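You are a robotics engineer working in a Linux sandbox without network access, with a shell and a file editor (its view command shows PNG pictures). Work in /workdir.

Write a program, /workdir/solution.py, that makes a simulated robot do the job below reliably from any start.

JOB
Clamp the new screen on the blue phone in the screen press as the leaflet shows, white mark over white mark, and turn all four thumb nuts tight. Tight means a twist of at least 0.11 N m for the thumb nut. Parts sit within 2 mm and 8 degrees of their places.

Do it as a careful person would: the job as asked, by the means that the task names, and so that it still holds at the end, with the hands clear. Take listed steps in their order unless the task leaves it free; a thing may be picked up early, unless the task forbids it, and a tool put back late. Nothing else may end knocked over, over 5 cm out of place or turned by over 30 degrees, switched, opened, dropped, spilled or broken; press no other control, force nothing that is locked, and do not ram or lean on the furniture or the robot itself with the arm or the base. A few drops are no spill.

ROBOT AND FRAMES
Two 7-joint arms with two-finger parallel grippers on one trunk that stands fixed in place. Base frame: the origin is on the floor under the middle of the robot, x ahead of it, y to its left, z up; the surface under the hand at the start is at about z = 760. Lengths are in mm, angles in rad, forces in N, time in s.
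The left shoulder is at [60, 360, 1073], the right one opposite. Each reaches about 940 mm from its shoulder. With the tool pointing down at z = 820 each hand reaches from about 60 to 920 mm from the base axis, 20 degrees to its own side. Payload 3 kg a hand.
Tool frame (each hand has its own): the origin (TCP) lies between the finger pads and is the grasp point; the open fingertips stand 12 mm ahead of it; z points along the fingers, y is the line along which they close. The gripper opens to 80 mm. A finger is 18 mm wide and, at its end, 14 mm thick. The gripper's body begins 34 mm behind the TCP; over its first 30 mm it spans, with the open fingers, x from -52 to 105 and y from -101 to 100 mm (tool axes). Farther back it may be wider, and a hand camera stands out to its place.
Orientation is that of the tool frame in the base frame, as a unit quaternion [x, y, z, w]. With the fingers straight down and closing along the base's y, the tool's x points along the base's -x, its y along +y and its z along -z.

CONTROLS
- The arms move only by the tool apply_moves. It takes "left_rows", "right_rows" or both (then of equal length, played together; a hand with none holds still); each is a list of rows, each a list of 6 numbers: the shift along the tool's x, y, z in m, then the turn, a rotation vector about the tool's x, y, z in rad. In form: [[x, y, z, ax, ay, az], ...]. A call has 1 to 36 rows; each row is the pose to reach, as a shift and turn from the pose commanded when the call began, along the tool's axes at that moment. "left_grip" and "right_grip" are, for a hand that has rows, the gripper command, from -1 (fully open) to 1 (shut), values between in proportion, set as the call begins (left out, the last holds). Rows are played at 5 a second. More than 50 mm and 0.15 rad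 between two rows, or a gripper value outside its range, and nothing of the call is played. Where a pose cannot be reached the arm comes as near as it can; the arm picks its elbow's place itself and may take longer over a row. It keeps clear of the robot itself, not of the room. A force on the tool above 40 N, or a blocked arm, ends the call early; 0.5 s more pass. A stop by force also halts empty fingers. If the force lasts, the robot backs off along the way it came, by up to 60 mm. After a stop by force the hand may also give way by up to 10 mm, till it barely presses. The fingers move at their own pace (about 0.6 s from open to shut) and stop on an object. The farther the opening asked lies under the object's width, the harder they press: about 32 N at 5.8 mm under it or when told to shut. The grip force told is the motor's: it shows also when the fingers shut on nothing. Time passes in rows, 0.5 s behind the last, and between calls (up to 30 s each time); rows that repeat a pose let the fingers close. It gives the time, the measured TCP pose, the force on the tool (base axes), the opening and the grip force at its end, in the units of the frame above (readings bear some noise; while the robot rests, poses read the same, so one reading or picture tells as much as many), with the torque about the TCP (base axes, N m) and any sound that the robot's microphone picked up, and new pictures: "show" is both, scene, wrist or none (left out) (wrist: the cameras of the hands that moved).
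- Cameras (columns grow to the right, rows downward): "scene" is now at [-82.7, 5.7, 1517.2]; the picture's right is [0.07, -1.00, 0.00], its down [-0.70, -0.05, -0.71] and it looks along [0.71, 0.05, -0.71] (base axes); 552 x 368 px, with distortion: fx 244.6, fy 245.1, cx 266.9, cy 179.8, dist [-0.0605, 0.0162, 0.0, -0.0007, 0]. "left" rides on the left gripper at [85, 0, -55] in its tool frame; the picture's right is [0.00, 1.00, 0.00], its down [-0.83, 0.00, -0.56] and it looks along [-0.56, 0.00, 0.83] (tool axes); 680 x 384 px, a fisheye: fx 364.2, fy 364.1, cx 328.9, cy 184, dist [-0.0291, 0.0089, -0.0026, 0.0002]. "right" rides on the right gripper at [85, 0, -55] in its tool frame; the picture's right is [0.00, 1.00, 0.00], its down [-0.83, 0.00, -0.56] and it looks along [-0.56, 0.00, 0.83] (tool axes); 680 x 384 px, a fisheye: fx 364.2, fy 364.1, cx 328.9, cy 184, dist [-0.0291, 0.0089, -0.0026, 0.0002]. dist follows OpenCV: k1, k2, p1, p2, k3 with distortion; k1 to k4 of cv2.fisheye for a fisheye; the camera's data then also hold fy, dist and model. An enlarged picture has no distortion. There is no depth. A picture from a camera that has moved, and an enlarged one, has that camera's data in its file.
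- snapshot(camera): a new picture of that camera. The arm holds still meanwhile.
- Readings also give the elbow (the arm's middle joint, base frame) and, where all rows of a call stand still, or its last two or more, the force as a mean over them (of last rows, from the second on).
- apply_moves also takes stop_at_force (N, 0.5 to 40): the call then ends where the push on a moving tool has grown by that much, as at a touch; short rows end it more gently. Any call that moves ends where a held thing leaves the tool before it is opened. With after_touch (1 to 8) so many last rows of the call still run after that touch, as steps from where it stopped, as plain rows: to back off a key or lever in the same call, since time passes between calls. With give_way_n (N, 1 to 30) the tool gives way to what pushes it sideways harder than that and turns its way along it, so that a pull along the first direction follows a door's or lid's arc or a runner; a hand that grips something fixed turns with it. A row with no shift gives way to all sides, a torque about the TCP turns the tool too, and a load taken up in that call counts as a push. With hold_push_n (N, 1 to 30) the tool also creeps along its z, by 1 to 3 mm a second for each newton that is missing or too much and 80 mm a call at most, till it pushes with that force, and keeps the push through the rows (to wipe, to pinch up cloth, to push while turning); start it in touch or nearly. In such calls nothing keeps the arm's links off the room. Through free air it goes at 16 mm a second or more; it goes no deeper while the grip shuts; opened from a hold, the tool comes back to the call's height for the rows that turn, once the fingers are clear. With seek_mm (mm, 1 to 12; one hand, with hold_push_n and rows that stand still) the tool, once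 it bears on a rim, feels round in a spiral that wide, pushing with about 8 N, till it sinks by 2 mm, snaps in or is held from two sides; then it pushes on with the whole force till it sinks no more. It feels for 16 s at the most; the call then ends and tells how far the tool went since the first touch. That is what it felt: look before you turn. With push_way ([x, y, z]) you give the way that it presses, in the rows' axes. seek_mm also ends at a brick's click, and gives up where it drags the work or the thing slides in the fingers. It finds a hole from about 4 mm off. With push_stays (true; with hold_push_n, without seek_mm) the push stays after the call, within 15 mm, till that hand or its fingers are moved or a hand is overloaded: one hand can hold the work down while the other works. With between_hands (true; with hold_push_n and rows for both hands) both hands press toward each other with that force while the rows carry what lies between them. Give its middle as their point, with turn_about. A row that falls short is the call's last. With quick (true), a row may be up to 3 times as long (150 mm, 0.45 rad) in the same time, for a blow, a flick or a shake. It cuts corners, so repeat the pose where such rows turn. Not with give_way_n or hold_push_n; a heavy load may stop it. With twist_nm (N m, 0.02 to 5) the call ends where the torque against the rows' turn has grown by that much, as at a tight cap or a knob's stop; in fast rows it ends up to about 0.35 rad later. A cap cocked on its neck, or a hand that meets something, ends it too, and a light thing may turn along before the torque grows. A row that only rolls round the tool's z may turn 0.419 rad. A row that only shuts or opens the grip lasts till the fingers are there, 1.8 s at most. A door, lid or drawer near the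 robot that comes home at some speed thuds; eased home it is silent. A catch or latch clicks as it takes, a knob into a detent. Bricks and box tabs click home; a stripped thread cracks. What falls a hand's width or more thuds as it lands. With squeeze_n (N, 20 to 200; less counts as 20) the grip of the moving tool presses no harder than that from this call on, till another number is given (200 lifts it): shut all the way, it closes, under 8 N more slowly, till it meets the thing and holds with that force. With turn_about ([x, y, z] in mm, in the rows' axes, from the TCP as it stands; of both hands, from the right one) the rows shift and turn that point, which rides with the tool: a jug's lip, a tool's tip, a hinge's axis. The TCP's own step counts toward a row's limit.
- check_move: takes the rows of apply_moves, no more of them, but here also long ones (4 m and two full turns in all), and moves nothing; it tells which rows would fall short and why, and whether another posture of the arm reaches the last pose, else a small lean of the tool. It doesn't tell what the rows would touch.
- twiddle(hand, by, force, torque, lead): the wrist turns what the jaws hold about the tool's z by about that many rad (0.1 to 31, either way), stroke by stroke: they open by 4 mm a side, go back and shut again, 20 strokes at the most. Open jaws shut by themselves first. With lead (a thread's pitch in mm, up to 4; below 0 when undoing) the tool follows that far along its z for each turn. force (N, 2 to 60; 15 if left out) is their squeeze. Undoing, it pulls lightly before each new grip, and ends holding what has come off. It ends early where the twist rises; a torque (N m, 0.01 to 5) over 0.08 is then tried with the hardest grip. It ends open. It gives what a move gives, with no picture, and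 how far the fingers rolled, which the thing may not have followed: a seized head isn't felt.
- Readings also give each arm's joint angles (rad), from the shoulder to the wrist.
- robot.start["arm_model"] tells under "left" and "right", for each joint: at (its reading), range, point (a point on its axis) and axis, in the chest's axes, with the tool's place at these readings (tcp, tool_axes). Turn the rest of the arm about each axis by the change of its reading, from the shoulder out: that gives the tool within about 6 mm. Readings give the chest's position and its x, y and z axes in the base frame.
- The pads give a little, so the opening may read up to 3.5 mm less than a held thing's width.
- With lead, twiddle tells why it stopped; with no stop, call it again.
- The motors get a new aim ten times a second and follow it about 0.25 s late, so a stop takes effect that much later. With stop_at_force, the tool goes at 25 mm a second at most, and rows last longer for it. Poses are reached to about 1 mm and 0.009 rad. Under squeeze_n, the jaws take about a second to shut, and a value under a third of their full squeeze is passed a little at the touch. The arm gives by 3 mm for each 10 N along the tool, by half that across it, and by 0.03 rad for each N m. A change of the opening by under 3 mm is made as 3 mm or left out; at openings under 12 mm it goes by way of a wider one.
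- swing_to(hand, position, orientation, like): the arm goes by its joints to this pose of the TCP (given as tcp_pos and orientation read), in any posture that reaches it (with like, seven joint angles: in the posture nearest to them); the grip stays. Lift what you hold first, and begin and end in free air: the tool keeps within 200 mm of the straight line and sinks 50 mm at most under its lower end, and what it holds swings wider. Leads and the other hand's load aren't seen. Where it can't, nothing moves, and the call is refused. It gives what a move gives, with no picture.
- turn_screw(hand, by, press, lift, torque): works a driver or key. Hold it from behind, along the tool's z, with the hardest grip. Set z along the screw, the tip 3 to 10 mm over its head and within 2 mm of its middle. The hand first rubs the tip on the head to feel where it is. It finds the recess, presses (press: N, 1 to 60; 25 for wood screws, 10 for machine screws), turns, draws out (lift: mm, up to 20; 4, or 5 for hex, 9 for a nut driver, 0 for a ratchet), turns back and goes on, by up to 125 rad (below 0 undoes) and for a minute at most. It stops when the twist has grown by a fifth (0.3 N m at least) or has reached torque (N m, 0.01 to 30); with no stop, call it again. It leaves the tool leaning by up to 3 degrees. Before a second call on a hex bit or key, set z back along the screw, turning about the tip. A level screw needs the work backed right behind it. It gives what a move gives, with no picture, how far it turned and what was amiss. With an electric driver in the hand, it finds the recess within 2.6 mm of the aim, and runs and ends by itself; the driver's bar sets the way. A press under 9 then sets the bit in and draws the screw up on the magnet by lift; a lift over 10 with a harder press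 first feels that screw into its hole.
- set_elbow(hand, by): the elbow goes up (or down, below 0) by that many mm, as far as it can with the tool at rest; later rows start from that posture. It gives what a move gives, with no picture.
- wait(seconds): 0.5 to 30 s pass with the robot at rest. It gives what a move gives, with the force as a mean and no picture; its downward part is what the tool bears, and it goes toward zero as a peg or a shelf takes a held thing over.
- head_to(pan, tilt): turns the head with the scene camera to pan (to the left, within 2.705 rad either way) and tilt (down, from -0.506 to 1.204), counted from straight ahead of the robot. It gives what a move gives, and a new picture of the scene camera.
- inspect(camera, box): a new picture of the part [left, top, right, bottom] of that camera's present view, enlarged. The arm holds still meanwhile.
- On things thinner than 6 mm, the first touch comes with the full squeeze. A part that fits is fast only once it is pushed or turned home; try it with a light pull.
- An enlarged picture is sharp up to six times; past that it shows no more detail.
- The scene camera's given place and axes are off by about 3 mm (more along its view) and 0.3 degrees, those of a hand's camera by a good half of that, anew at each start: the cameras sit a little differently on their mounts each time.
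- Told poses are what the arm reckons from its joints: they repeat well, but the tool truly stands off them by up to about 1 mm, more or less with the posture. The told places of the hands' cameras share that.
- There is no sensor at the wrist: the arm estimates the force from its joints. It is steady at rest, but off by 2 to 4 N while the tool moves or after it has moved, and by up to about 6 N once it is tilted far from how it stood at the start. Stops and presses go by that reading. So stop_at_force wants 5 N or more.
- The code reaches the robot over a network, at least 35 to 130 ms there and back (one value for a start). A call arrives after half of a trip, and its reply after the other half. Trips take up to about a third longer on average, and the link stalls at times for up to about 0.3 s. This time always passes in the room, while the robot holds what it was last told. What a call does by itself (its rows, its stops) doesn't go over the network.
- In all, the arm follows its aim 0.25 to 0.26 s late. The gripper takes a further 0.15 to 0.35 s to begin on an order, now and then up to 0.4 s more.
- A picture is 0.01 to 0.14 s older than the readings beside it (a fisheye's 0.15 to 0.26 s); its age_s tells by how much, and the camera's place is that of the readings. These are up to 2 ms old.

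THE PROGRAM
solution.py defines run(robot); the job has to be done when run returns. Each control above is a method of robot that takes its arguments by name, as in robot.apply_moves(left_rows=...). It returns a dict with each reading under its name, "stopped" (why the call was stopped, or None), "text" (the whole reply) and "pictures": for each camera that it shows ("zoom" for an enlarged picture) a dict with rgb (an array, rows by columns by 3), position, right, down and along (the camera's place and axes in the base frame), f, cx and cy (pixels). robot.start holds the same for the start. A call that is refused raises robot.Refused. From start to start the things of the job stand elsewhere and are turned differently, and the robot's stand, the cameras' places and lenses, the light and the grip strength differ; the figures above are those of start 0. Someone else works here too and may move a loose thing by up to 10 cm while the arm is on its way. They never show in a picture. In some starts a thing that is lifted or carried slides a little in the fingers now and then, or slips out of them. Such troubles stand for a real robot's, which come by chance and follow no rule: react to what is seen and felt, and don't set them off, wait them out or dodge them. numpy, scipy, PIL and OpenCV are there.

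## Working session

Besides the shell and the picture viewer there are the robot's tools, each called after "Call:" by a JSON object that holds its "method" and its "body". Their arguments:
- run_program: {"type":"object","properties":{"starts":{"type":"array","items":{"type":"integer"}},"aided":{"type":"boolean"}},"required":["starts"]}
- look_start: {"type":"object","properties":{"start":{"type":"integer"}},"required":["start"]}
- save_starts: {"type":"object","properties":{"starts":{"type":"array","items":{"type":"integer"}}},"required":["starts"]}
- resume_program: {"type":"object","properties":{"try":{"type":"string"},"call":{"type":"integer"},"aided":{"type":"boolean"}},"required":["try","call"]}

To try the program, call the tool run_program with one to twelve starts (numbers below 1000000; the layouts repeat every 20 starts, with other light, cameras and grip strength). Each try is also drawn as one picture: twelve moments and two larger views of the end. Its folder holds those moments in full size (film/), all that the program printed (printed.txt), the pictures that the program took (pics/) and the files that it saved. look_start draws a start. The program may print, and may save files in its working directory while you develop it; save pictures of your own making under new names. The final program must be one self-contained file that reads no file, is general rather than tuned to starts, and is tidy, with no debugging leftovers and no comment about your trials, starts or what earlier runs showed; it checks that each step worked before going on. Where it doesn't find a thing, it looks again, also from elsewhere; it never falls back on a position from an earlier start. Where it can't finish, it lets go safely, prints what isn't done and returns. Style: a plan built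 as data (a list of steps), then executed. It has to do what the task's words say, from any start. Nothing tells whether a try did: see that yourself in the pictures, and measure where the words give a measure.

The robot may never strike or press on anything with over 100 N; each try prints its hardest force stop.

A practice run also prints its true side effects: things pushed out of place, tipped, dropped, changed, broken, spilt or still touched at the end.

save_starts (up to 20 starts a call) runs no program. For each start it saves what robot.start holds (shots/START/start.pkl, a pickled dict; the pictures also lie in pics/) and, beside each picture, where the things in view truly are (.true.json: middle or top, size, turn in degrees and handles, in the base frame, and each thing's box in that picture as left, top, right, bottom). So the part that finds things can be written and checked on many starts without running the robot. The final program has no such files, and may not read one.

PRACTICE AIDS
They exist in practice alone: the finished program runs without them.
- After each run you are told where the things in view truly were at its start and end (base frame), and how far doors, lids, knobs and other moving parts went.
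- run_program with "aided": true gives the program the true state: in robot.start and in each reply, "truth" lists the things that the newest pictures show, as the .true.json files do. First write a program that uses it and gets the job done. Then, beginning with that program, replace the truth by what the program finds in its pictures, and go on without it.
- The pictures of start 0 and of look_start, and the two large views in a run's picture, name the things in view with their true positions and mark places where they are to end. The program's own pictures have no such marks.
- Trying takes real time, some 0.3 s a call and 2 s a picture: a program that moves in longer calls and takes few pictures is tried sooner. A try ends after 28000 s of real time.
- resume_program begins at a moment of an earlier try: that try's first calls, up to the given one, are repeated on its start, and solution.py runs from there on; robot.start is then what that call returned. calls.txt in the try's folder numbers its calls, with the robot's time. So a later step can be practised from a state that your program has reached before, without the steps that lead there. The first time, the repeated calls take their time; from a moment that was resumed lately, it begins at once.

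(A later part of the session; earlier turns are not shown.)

```bash
cd /workdir && sed -n 294,380p src/f_job.py; cat src/b_vision.py
```

```text
    def drag(self, hand, thing, place):
        """Slide a thing to a place close by, with the fingertips pressing lightly on its top."""
        top = hand.upright(thing.place @ pose((thing.part.height - thing.part.sunk) * Z))

        def effort(tool):
            return hand.strain(tool) + crowding(self.scene, tool, 4, thing)

        tool = min((top @ pose(turn=angle * Z) for angle in (0, 0.5, -0.5, 1, -1, 1.5)), key=effort)
        if effort(tool) == np.inf:
            raise Setback(f"the fingers find no room at the {thing.part.name}")
        self.travel(hand, backed(tool, 25), opening=4)
        hand.grip(4)
        hand.feel_to(hand.stance_for(backed(tool, 2)))
        start = hand.aim
        hand.move([start] * 4 + [start + (*(place - thing.place)[:2, 3], 0, 0, 0, 0)], step=1.5, hold_push_n=GUARD)
        hand.aim = hand.stance
        dbg("dragged", (place - thing.place)[:2, 3], (hand.aim - start)[:2], hand.force)  # DBG
        thing.place = pose((*0.7 * (hand.aim - start)[:2], 0)) @ thing.place
        self.step_back(hand)

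    def topple(self, hand, thing, place):
        """Tip a bar over that stands on its narrow side: the shut fingers sweep across it, toward the roomier side."""
        waist = level(place, place[2, 3] + 10 + TIP)
        sweeps = [[waist @ pose((0, side * y, z), angle * Z) @ DOWN for y, z in ((-17, 0), (3, 8), (25, 0))]
                  for side, angle in product((-1, 1), (-np.pi / 2, np.pi / 2))]

        def effort(tools):
            return hand.strain(tools[0]) + sum(min(crowding(self.scene, tool, 0, thing), 50) for tool in tools)

        start, end, _ = min(sweeps, key=effort)
        dbg("topple", show(place), hand.stance_for(start), hand.stance_for(end))  # DBG
        self.travel(hand, backed(start, STAND_OFF), opening=0)
        if hand.feel_to(hand.stance_for(start)) < 1.5:
            hand.move([hand.stance_for(end)], step=3, stop_at_force=2 * GUARD)
        self.step_back(hand)

    def make_room(self, part):
        """Drag a part that is too hemmed in to be grasped a little way into the open."""
        thing = min(self.scene.spare(part), key=lambda thing: thing.failures.total())
        hand = self.handiest(thing.place)
        thing.failures[hand] += 1
        self.measure(hand, thing, hand.upright(thing.place))
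        if not grasps(self.scene, hand, thing, None):
            self.drag(hand, thing, roomier(self.scene, thing))

    def fetch(self, part, seat):
        """Get a part into a hand that reaches the seat, by way of the other hand if need be."""
        for _ in range(6):
            if self.load:
                break
            if not self.scene.spare(part):
                self.seek(part)
            elif choice := self.choose(part, seat):
                self.take(*choice, seat)
            elif choice := self.choose(part, None):
                self.take(*choice, None)
                if self.load:
                    self.put_aside(self.hands.values())
            else:
                self.make_room(part)
        if not self.load:
            raise Setback(f"no {part.name} can be grasped")

    # ------------------------------------------------------------------------------------ laying

    def best_pose(self, seat):
        """Of the equal ways to seat the load, the one that suits the arm best."""
        hand, part, grip = self.load

        def effort(place):
            tool = pose(8 * Z) @ place @ inv(grip)
            turn = abs(hand.stance_for(tool)[3] - hand.aim[3])
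            return hand.strain(tool) + min(crowding(self.scene, tool, hand.opening + 8), 50) + 0.3 * turn

        return min(alike(part, seat), key=effort)

    def see_load(self):
        """Measure how the load sits in the fingers. Returns whether it was seen."""
        hand, part, grip = self.load
        view = hand.look(part.box(hand.tool @ grip, 8))
        place = hand.tool @ grip
        kept = locate(view, part, [place], [5 * hand.tool[:3, 0]], 0.7, (1.5, 1.5, 0.4, 0.03, 0.015, 0.15))
        spans = [12 * hand.tool[:3, 0], 6 * hand.tool[:3, 2]]
        square = hand.tool @ frame(grip[:3, 3], (DOWN @ level(DOWN @ grip, 0))[:3, :3])
        tipped = [base @ pose(turn=angle * (inv(base) @ hand.tool)[:3, 1])
                  for base in (place, square) for angle in np.linspace(-0.3, 0.3, 11)]
        slid = locate(view, part, tipped, spans, 1, LYING_ANYHOW)


# ---------------------------------------------------------------------------------------- vision

Fit = namedtuple("Fit", "place support")


def best(*fits):
    return max(fits, key=lambda fit: fit.support)


class View:
    """A picture without distortion, the pose of its camera, and the boxes known to hide things."""

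    def __init__(self, rgb, camera, focal, centre, blockers=()):
        self.rgb, self.camera, self.focal, self.centre = rgb, camera, focal, np.array(centre, float)
        self.blockers = list(blockers)
        self.size = np.array(rgb.shape[1::-1])
        self.tone = cv2.GaussianBlur(16 * np.sqrt(rgb.astype(np.float32) + 8), (0, 0), 0.9)
        self.faint = max(1.2, 2.5 * np.median(norm(np.diff(self.tone, axis=1), axis=2)))

    def behind(self, *boxes):
        """The same view with more boxes known to hide things."""
        view = copy(self)
        view.blockers = self.blockers + list(boxes)
        return view

    def pixels(self, points):
        """Where points in the camera's frame show."""
        return self.focal * points[..., :2] / np.maximum(points[..., 2:], 1) + self.centre

    def colours(self, place, points):
        at = self.pixels(carry(inv(self.camera) @ place, points)).astype(np.float32)
        return cv2.remap(self.rgb, at[None], None, cv2.INTER_LINEAR)[0].astype(float)

    def outline(self, shape, place, in_camera=None):
        """The shape's edge samples in sight: their points, pixels and normals in the picture."""
        in_camera = inv(self.camera) @ place if in_camera is None else in_camera
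        edges = shape.edges(inv(in_camera)[:3, 3])
        at = self.pixels(carry(in_camera, edges[:, :3]))
        along = self.pixels(carry(in_camera, edges[:, :3] + 0.1 * edges[:, 3:])) - at
        seen = ((at > 4) & (at < self.size - 5)).all(1)
        for box in self.blockers:
            seen &= ~box.hides(self.camera[:3, 3], carry(place, edges[:, :3]))
        normal = along[:, ::-1] * (1, -1) / (norm(along, axis=1, keepdims=True) + 1e-9)
        return edges[seen, :3], at[seen], normal[seen]

    def probe(self, at, normal, width):
        """The offset and the strength of the likeliest edge across each sample."""
        reach = int(2.5 * width + 3)
        steps = np.arange(-reach, reach + 1)
        across = at[:, None] + steps[None, :, None] * normal[:, None]
        along = normal[:, None, ::-1] * (1, -1)
        profile = np.mean([cv2.remap(self.tone, (across + k * along).astype(np.float32), None, cv2.INTER_LINEAR,
                                     borderMode=cv2.BORDER_REPLICATE) for k in (-1.5, 0, 1.5)], 0)
        rise = norm(profile[:, 2:] - profile[:, :-2], axis=2) / 2
        before, peak, after = rise[:, :-2], rise[:, 1:-1], rise[:, 2:]
        offset = steps[2:-2] + np.clip(0.5 * (before - after) / np.minimum(before - 2 * peak + after, -1e-6), -0.5, 0.5)
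        strength = peak ** 2 / (peak ** 2 + self.faint ** 2) * ((peak >= before) & (peak > after))
        best = (strength * peak ** 0.3 * np.exp(-0.5 * (offset / width) ** 2)).argmax(1)
        rows = np.arange(len(at))
        return offset[rows, best], strength[rows, best]

    def grain(self, shrink):
        """Edge strength and direction at a coarser scale, as numbers with twice the edge's angle."""
        tone = cv2.resize(self.tone, None, fx=1 / shrink, fy=1 / shrink, interpolation=cv2.INTER_AREA)
        dx, dy = (cv2.Sobel(tone, cv2.CV_32F, *d) / 8 for d in ((1, 0), (0, 1)))
        field = ((dx + 1j * dy) ** 2).sum(2)
        field = field / (np.abs(field) + 2 * self.faint ** 2)
        return field.astype(np.complex64)

    def scale(self, place):
        """Pixels per mm at a place."""
        return self.focal / carry(inv(self.camera), place[:3, 3])[2]


def align(views, shape, model, doubt, rough):
    """Pull a shape's edges onto those in the pictures.

    model(x) gives the shape's place and each camera's pose; doubt holds the prior spread of each x;
    rough is how far off, in mm, the edges may lie at first. Returns x and the share of edges found.
    """
    x, doubt = np.zeros(len(doubt)), np.array(doubt, float)

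    def in_cameras(values):
        place, cameras = model(values)
        return [inv(camera) @ place for camera in cameras]

    for share in (1, 1, 0.7, 0.5, 0.35, 0.25, 0.15, 0.1, 0.1):
        place, now = model(x)[0], in_cameras(x)
        nudged = [in_cameras(x + 1e-4 * unit) for unit in np.eye(len(x))]
        rows, misses, weights, widths, near = [], [], [], [], []
        for k, view in enumerate(views):
            points, at, normal = view.outline(shape, place, now[k])
            if len(points) < 12:
                return x, 0.0
            width = max(1.4, share * rough * view.scale(place))
            offset, strength = view.probe(at, normal, width)
            rows.append(np.stack([((view.pixels(carry(m[k], points)) - at) * normal).sum(1) / 1e-4 for m in nudged], 1))
            misses.append(offset)
            weights.append(strength)
            widths.append(np.full(len(at), width))
            near.append(np.abs(offset) < max(1.2, 0.25 * view.scale(place)))
        rows, misses, weights, widths, near = map(np.concatenate, (rows, misses, weights, widths, near))
        step = np.zeros(len(x))
        for _ in range(3):
            weight = weights / (1 + ((misses - rows @ step) / (0.7 * widths)) ** 2) ** 2 / widths ** 2
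            step = np.linalg.solve(rows.T @ (rows * weight[:, None]) + np.diag(doubt ** -2),
                                   rows.T @ (weight * misses) - x / doubt ** 2)
        x = x + step
    return x, float(np.mean(near & (weights > 0.5)))


def refine(views, shape, place, doubt, rough):
    """Fit a shape near a place. Doubt is along and about its own axes; a bevel blurs its width."""

    def model(x):
        widened = np.diag([1, 1 + 2 * x[6] / shape.size[1], 1, 1])
        return place @ pose(x[:3], x[3:6]) @ widened, [view.camera for view in views]

    x, support = align(views, shape, model, [*doubt, shape.bevel], rough)
    return Fit(place @ pose(x[:3], x[3:6]), support)


def locate(view, shape, guesses, spans, pitch, doubt):
    """Try each guess at all shifts within the spans (vectors), then refine the likeliest few."""
    shrink = max(1.0, 0.8 * pitch * view.scale(guesses[0]))
    grain = view.grain(shrink)
    counts = [int(np.ceil(norm(span) / pitch)) for span in spans]
    shifts = np.array(list(product(*(np.linspace(-1, 1, 2 * n + 1) for n in counts)))) @ np.array(spans, float)
    inward, found = inv(view.camera), []
    for guess in guesses:
        points, _, normal = view.outline(shape, guess)
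        if len(points) < 12:
            continue
        at = view.pixels(carry(inward @ guess, points) + (shifts @ inward[:3, :3].T)[:, None])
        cell = np.clip(((at + 0.5) / shrink).astype(int), 0, np.array(grain.shape[::-1]) - 1)
        score = (grain[cell[..., 1], cell[..., 0]] * (normal @ (1, -1j)) ** 2).real.mean(1)
        found.append((score.max(), pose(shifts[score.argmax()]) @ guess))
    found.sort(key=lambda f: -f[0])
    return best(Fit(guesses[0], 0.0), *(refine([view], shape, place, doubt, pitch) for _, place in found[:6]))


def from_above(views, low, high, z):
    """Join pictures taken from one spot into one that looks straight down, 1 mm to a pixel at height z."""
    eye = views[0].camera[:3, 3]
    xs, ys = np.arange(high[0], low[0], -1.0), np.arange(high[1], low[1], -1.0)
    ground = np.stack(np.broadcast_arrays(xs[:, None], ys[None], z), -1)
    total, weights = np.zeros(ground.shape), np.full(ground.shape[:2], 1e-6)
    for view in views:
        at = view.pixels(carry(inv(view.camera), ground)).astype(np.float32)
        weight = np.clip(np.minimum(at - 1, view.size - 2 - at).min(-1) / 40, 0, 1) ** 2
        total += weight[..., None] * cv2.remap(view.rgb, at, None, cv2.INTER_CUBIC)
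        weights += weight
    camera = frame(eye, np.c_[-Y, -X, -Z])
    return View((total / weights[..., None]).astype(np.uint8), camera, eye[2] - z, (ys[0] - eye[1], xs[0] - eye[0]))


def spot(top_view, edges, guesses, count, shrink):
    """The places in a view from above where edges match best. Each guess gives a height and a posture."""
    grain = top_view.grain(shrink)
    planes = np.ascontiguousarray(grain.real), np.ascontiguousarray(-grain.imag)
    middle = edges[:, 2].mean() * Z
    best, winner = np.full(grain.shape, -1.0), np.zeros(grain.shape, int)
    for k, guess in enumerate(guesses):
        centre, at, ahead = (top_view.pixels(carry(inv(top_view.camera) @ guess, points))
                             for points in (middle, edges[:, :3], edges[:, :3] + edges[:, 3:]))
        cells = np.round((at - centre) / shrink).astype(int)
        half = np.abs(cells).max()
        kernel = np.zeros((2 * half + 1,) * 2, np.complex64)
        np.add.at(kernel, tuple(half + cells.T[::-1]), np.exp(2j * np.angle((ahead - at) @ (1j, 1))) / len(edges))
        score = sum(cv2.filter2D(plane, -1, weights.copy(), borderType=cv2.BORDER_CONSTANT)
                    for plane, weights in zip(planes, (kernel.real, kernel.imag)))
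        winner[score > best] = k
        best = np.maximum(best, score)
    peaks = np.argwhere(best >= cv2.dilate(best, np.ones((7, 7))))
    places = []
    for row, column in sorted(peaks, key=lambda peak: -best[tuple(peak)])[:count]:
        guess = guesses[winner[row, column]]
        top = carry(guess, middle)
        offset = ((np.array([column, row]) + 0.5) * shrink - 0.5 - top_view.centre) / top_view.scale(pose(top))
        shift = top_view.camera[:2, 3] - offset[::-1] - top[:2]
        places.append(Fit(pose((*shift, 0)) @ guess, best[row, column]))
    return places
```

```bash
cd /workdir && sed -n 90,229p src/a_geometry.py; cat dev/dbg.py; cat /tmp/r.py; cat /tmp/mock2.py
```

```text
        ray = carry(self.inward, points) - start + 1e-9
        low, high = (-self.half - start) / ray, (self.half - start) / ray
        enter, leave = np.minimum(low, high).max(-1), np.maximum(low, high).min(-1)
        return (enter < leave) & (enter < 1) & (leave > 0)

    def skin(self, spacing):
        """Points all over the surface."""
        lines = [np.linspace(-h, h, int(np.ceil(2 * h / spacing)) + 1) for h in self.half]
        grid = np.stack(np.meshgrid(*lines), -1).reshape(-1, 3)
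        return carry(self.place, grid[np.isclose(np.abs(grid), self.half).any(1)])


class Drum(Box):
    """The upright cylinder within such a block."""

    def distance(self, points):
        inside = carry(self.inward, points)
        over = np.stack([norm(inside[..., :2], axis=-1), np.abs(inside[..., 2])], -1) - self.half[1:]
        return norm(np.maximum(over, 0), axis=-1) + np.minimum(over.max(-1), 0)


# ---------------------------------------------------------------------------------------- shapes


def rectangle(x0, x1, half_width):
    return np.array([(x0, -half_width), (x1, -half_width), (x1, half_width), (x0, half_width)], float)


def polygon(radius, corners, centre=(0, 0)):
    angles = np.arange(corners) * 2 * np.pi / corners
    return centre + radius * np.c_[np.cos(angles), np.sin(angles)]


def rounded(length, width, radius):
    arc = polygon(radius, 16)
    signs = np.array([(1, 1), (-1, 1), (-1, -1), (1, -1)])
    inner = signs * (length / 2 - radius, width / 2 - radius)
    return np.vstack([inner[k] + arc[np.arange(4 * k, 4 * k + 5) % 16] for k in range(4)])


def line(start, end, spacing):
    """Edge samples along a line, as rows of point and direction."""
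    start, along = np.array(start, float), np.subtract(end, start)
    count = max(1, round(norm(along) / spacing))
    points = start + np.outer((np.arange(count) + 0.5) / count, along)
    return np.c_[points, np.tile(along / norm(along), (count, 1))]


def loop(outline, z, spacing):
    ends = np.c_[outline, np.full(len(outline), z)]
    return np.vstack([line(a, b, spacing) for a, b in zip(ends, np.roll(ends, -1, 0))])


class Prism:
    """A convex outline drawn up to a height, with prints or holes on its top and maybe a collar below."""

    solid = Box

    def __init__(self, outline, height, spacing, prints=(), sunk=0, collar=0, bevel=0.02):
        self.height, self.sunk, self.collar, self.bevel = height, sunk, collar, bevel
        self.size = np.append(2 * outline.max(0), height)
        self.rim = loop(outline, height, spacing)
        self.foot = loop(outline, collar, 2 * spacing)
        self.top = np.vstack([self.rim] + [loop(p, height - sunk, spacing) for p in prints])

    def box(self, place, grow=0):
        half = self.size / 2 + grow
        return self.solid(place, (-half[0], -half[1], 0), (half[0], half[1], self.height + grow))

    def edges(self, eye):
        """The edge samples that show from the eye, which is given in the shape's frame."""
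        sight = eye - self.foot[:, :3]
        facing = (np.cross(self.foot[:, 3:], Z) * sight).sum(1) > 0.12 * norm(sight, axis=1)
        return np.vstack([self.top, self.foot[facing]])


class Press(Prism):
    """The base plate with its four threaded studs and eight guide pins."""

    STUDS = np.array([(-43, 40), (43, -40), (43, 40), (-43, -40)], float)
    PINS = np.array([(i * x, j * y) for x, y in ((33, 58), (14, 73.5)) for i in (-1, 1) for j in (-1, 1)])
    DECK, PIN_TOP, STUD_TOP = 16, 43, 70

    def __init__(self):
        super().__init__(rectangle(-55.6, 55.6, 87.6), self.DECK, 3)
        tips = [loop(polygon(2, 10, s), self.STUD_TOP, 9) for s in self.STUDS]
        tips += [loop(polygon(1.1, 6, p), self.PIN_TOP, 9) for p in self.PINS]
        self.top = np.vstack([self.rim] + tips)

    def edges(self, eye):
        posts = [(s, self.STUD_TOP - 18, self.STUD_TOP - 4) for s in self.STUDS]
        posts += [(p, self.DECK + 2, self.PIN_TOP - 6) for p in self.PINS]
        flanks = []
        for centre, low, high in posts:
            toward = (eye[:2] - centre) / norm(eye[:2] - centre)
            lean = min(3.03 / norm(eye[:2] - centre), 1)
            for side in (-1, 1):
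                at = centre + 3.03 * (lean * toward + side * np.sqrt(1 - lean ** 2) * toward[::-1] * (1, -1))
                flanks.append(line((*at, low), (*at, high), 2))
        return np.vstack([self.top] + flanks)


class Leaflet:
    """The sheet that leans back behind the press; its origin is the middle of its lower edge."""

    HALF_WIDTH, LENGTH, LEAN = 210, 300, np.radians(30)
    size, bevel = np.array([150, 420, 260]), 0.02

    def edges(self, eye):
        w, up = self.HALF_WIDTH, 130 * np.array([np.sin(self.LEAN), 0, np.cos(self.LEAN)])
        return np.vstack([line(-w * Y, w * Y, 5), line(w * Y, w * Y + up, 3), line(-w * Y, up - w * Y, 3)])

    def box(self, place):
        w = self.HALF_WIDTH
        return Box(place @ pose(turn=self.LEAN * Y), (0, -w, -5), (150, w, self.LENGTH + 5))


class Part(Prism):
    """A kind of part, of which there are so many. Its symmetry is 1, 2, or 0 if it is round."""

    def __init__(self, name, count, symmetry, *prism, **details):
        super().__init__(*prism, **details)
        self.name, self.count, self.symmetry = name, count, symmetry
        self.solid = Box if symmetry else Drum


PRESS, LEAFLET, BOARD = Press(), Leaflet(), Prism(rounded(270, 660, 8), 6, 8)
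BED_PAD = Part("red bed pad", 1, 2, rounded(139.6, 58.6, 9), 5, 3)
PHONE = Part("blue phone", 1, 1, rounded(139.8, 58.8, 9), 9, 3, sunk=2, prints=[
    rectangle(-64.3, 56.1, 23.6), rectangle(24, 52.1, 20), rectangle(15, 19.9, 20),
    rectangle(-60.1, -44.1, 8), rectangle(57.9, 66, 10.1)])
SCREEN = Part("new screen", 1, 1, rounded(135.9, 54.9, 7), 3.5, 2.5, prints=[
    rectangle(57.9, 65, 10.1), rectangle(60.7, 62.1, 6)])
CUSHION = Part("green cushion pad", 1, 2, rounded(139.6, 58.6, 9), 5, 3)
PLATE = Part("press plate", 1, 2, rounded(139.4, 58.4, 9), 8, 3)
BAR = Part("clamp bar", 2, 2, rectangle(-53.8, 53.8, 8.8), 10, 3, bevel=0.3, prints=[
    polygon(3.85, 24, (x, 0)) for x in (-43, 43)])
BAR_ON_EDGE = Part("clamp bar on its edge", 2, 2, rectangle(-53.8, 53.8, 5), 17.6, 3, bevel=0.3)
WASHER = Part("washer", 4, 0, polygon(9.03, 40), 6, 1.5, prints=[polygon(3.5, 20)])
NUT = Part("thumb nut", 4, 0, polygon(13.05, 12), 14, 1.5, collar=4, prints=[polygon(3.3, 16)])


# DEBUG HELPERS
import pickle, time
from PIL import Image
np.set_printoptions(precision=2, suppress=True, linewidth=200)
_N = [0]
_LOG = open("log.txt", "w")
def show(T): return f'{T[:3,3]} h {np.degrees(heading(T)):.1f} t {np.degrees(slope(T)):.1f}'
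def delta(T): return f'{T[:3,3]} {np.degrees(turn_of(T)).round(1)}'
def dbg(*a, pic=None):
    tag = ""
    if pic:
        _N[0] += 1
        v, items = pic
        tag = f"#{_N[0]}"
        pickle.dump(dict(jpg=cv2.imencode(".png", v.rgb)[1], camera=v.camera, focal=v.focal, centre=v.centre,
                         blockers=[(b.place, b.half) for b in v.blockers],
                         items=[(getattr(s, "name", "press"), p) for s, p in items]), open(f"v{_N[0]:03d}.pk", "wb"))
    print(*a, tag, file=_LOG, flush=True)
_print = print
def print(*a, **k):
    _print(*a, **k)
    if "file" not in k: _print(*a, file=_LOG, flush=True)

_STD = ('clock', 'left_', 'right_', 'chest', 'head', 'left joints', 'right joints')
class Spy:
    """Logs every call."""
    def __init__(s, robot): s._r = robot; s._truth = []; s.calls = 0; s.start = robot.start; s.Refused = robot.Refused; s.f = open("replies.txt", "w"); s.last = robot.start
    def __getattr__(s, name):
        fn = getattr(s._r, name)
        def call(**k):
            s.calls += 1
            o = fn(**k)
            side = next((d for d in ("left", "right") if d + "_rows" in k or k.get("hand") == d), None)
            ex = " | ".join(l for l in o["text"].split("\n") if not l.startswith(_STD))[:300] if name != "inspect" else ""
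            ks = {a: (len(b), np.array(b[-1]) * [1000, 1000, 1000, 1, 1, 1]) if "rows" in a else b for a, b in k.items()}
            rd = [o.get("clock")] + ([np.array(o[side + "_tcp_pos"]), np.array(o[side + "_wrist_force"]), o[side + "_gripper_width"], np.array(o[side + "_joint angles"])] if side and side + "_tcp_pos" in o else [])
            _print(s.calls, name, ks, *rd, ex, file=s.f, flush=True)
            if o.get("truth"): s._truth = o["truth"]
            if "clock" in o: s.last = o
            return o
        return call
def truth(job, *names, near=None):
    T = getattr(job.robot, "_truth", [])
    near = job.scene.press if near is None else near
    return "TRUE " + "; ".join(f'{t["name"].split()[-1]} {t["centre"]} {t["yaw"]} {t["tilt"]} {t["foot_top_z"]}' for t in T if any(n in t["name"] for n in names) and norm(np.subtract(t["centre"][:2], near[:2, 3])) < 75) if T else ""
def save_state(job, number):
    r = job.robot
    for o in (job, *job.hands.values()): o.robot = None
    for h in job.hands.values(): h.lens = dict(h.lens, rgb=np.empty(h.lens["rgb"].shape[:2] + (0,)))
    class P(pickle.Pickler):
        def persistent_id(s, o): return o.name if isinstance(o, Part) else ("class", o.__name__) if isinstance(o, type) and o.__name__ in ("Job", "Hand", "Scene", "Thing", "Box", "Load") else None
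    with open(f"state{number:02d}.pk", "wb") as f: P(f).dump(job)
    for o in (job, *job.hands.values()): o.robot = r
    return f"call {r.calls} clock {r.last.get('clock')}"
def load_state(robot, path):
    class U(pickle.Unpickler):
        def persistent_load(s, i): return globals()[i[1]] if isinstance(i, tuple) else next(p for p in globals().values() if isinstance(p, Part) and p.name == i)
    job = U(open(path, "rb")).load()
    for o in (job, *job.hands.values()): o.robot = robot
    return job
FIRST, RESUME = 0, None
def resumed(robot):
    return load_state(robot, f"/workdir/runs/{RESUME}/state{FIRST:02d}.pk") if RESUME else None
_Job = Job.__init__
def _init(self, robot):
    if not RESUME: _Job(self, robot)
Job.__init__ = _init
RESUME = True
def resumed(robot):
    global FIRST, PLAN
    FIRST, name = (9, "040_start53") if robot.start["clock"] < 300 else (11, "040_start65")
    PLAN = PLAN[:FIRST + 1]
    job = load_state(robot, f"/workdir/runs/{name}/state{FIRST:02d}.pk")
    job.tight = set()
    for h in job.hands.values():
        h.tangled = False; h.easy_joints = [0.25, -0.058, 0.091, 2.096, 0.005, 1.103, 0.337]
        if FIRST == 11: h.take_over(robot.start)
    if FIRST == 11:
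        attempt(job, Job.recover); attempt(job, Job.recover)
    return job
s=open('/tmp/mock.py').read().replace('_print(job.twist(h,nut))','''
for x in job.hands.values(): x.tangled=False
_print(job.twist(h,nut,2)); _print(job.twist(h,nut,2))
job.tight=set(); nut.proved=None
job.see_nut=lambda stud: h
job.tighten((-43,40)); _print(job.tight); job.tighten((-43,40))
_print(attempt(job,Job.confirm,[(-43,40)],200), attempt(job,Job.confirm,list(CROSSWISE.values()),200)); _print(len(PLAN))
''').replace("        _print(side,len(k","        0 and _print(side,len(k")
exec(s)
```

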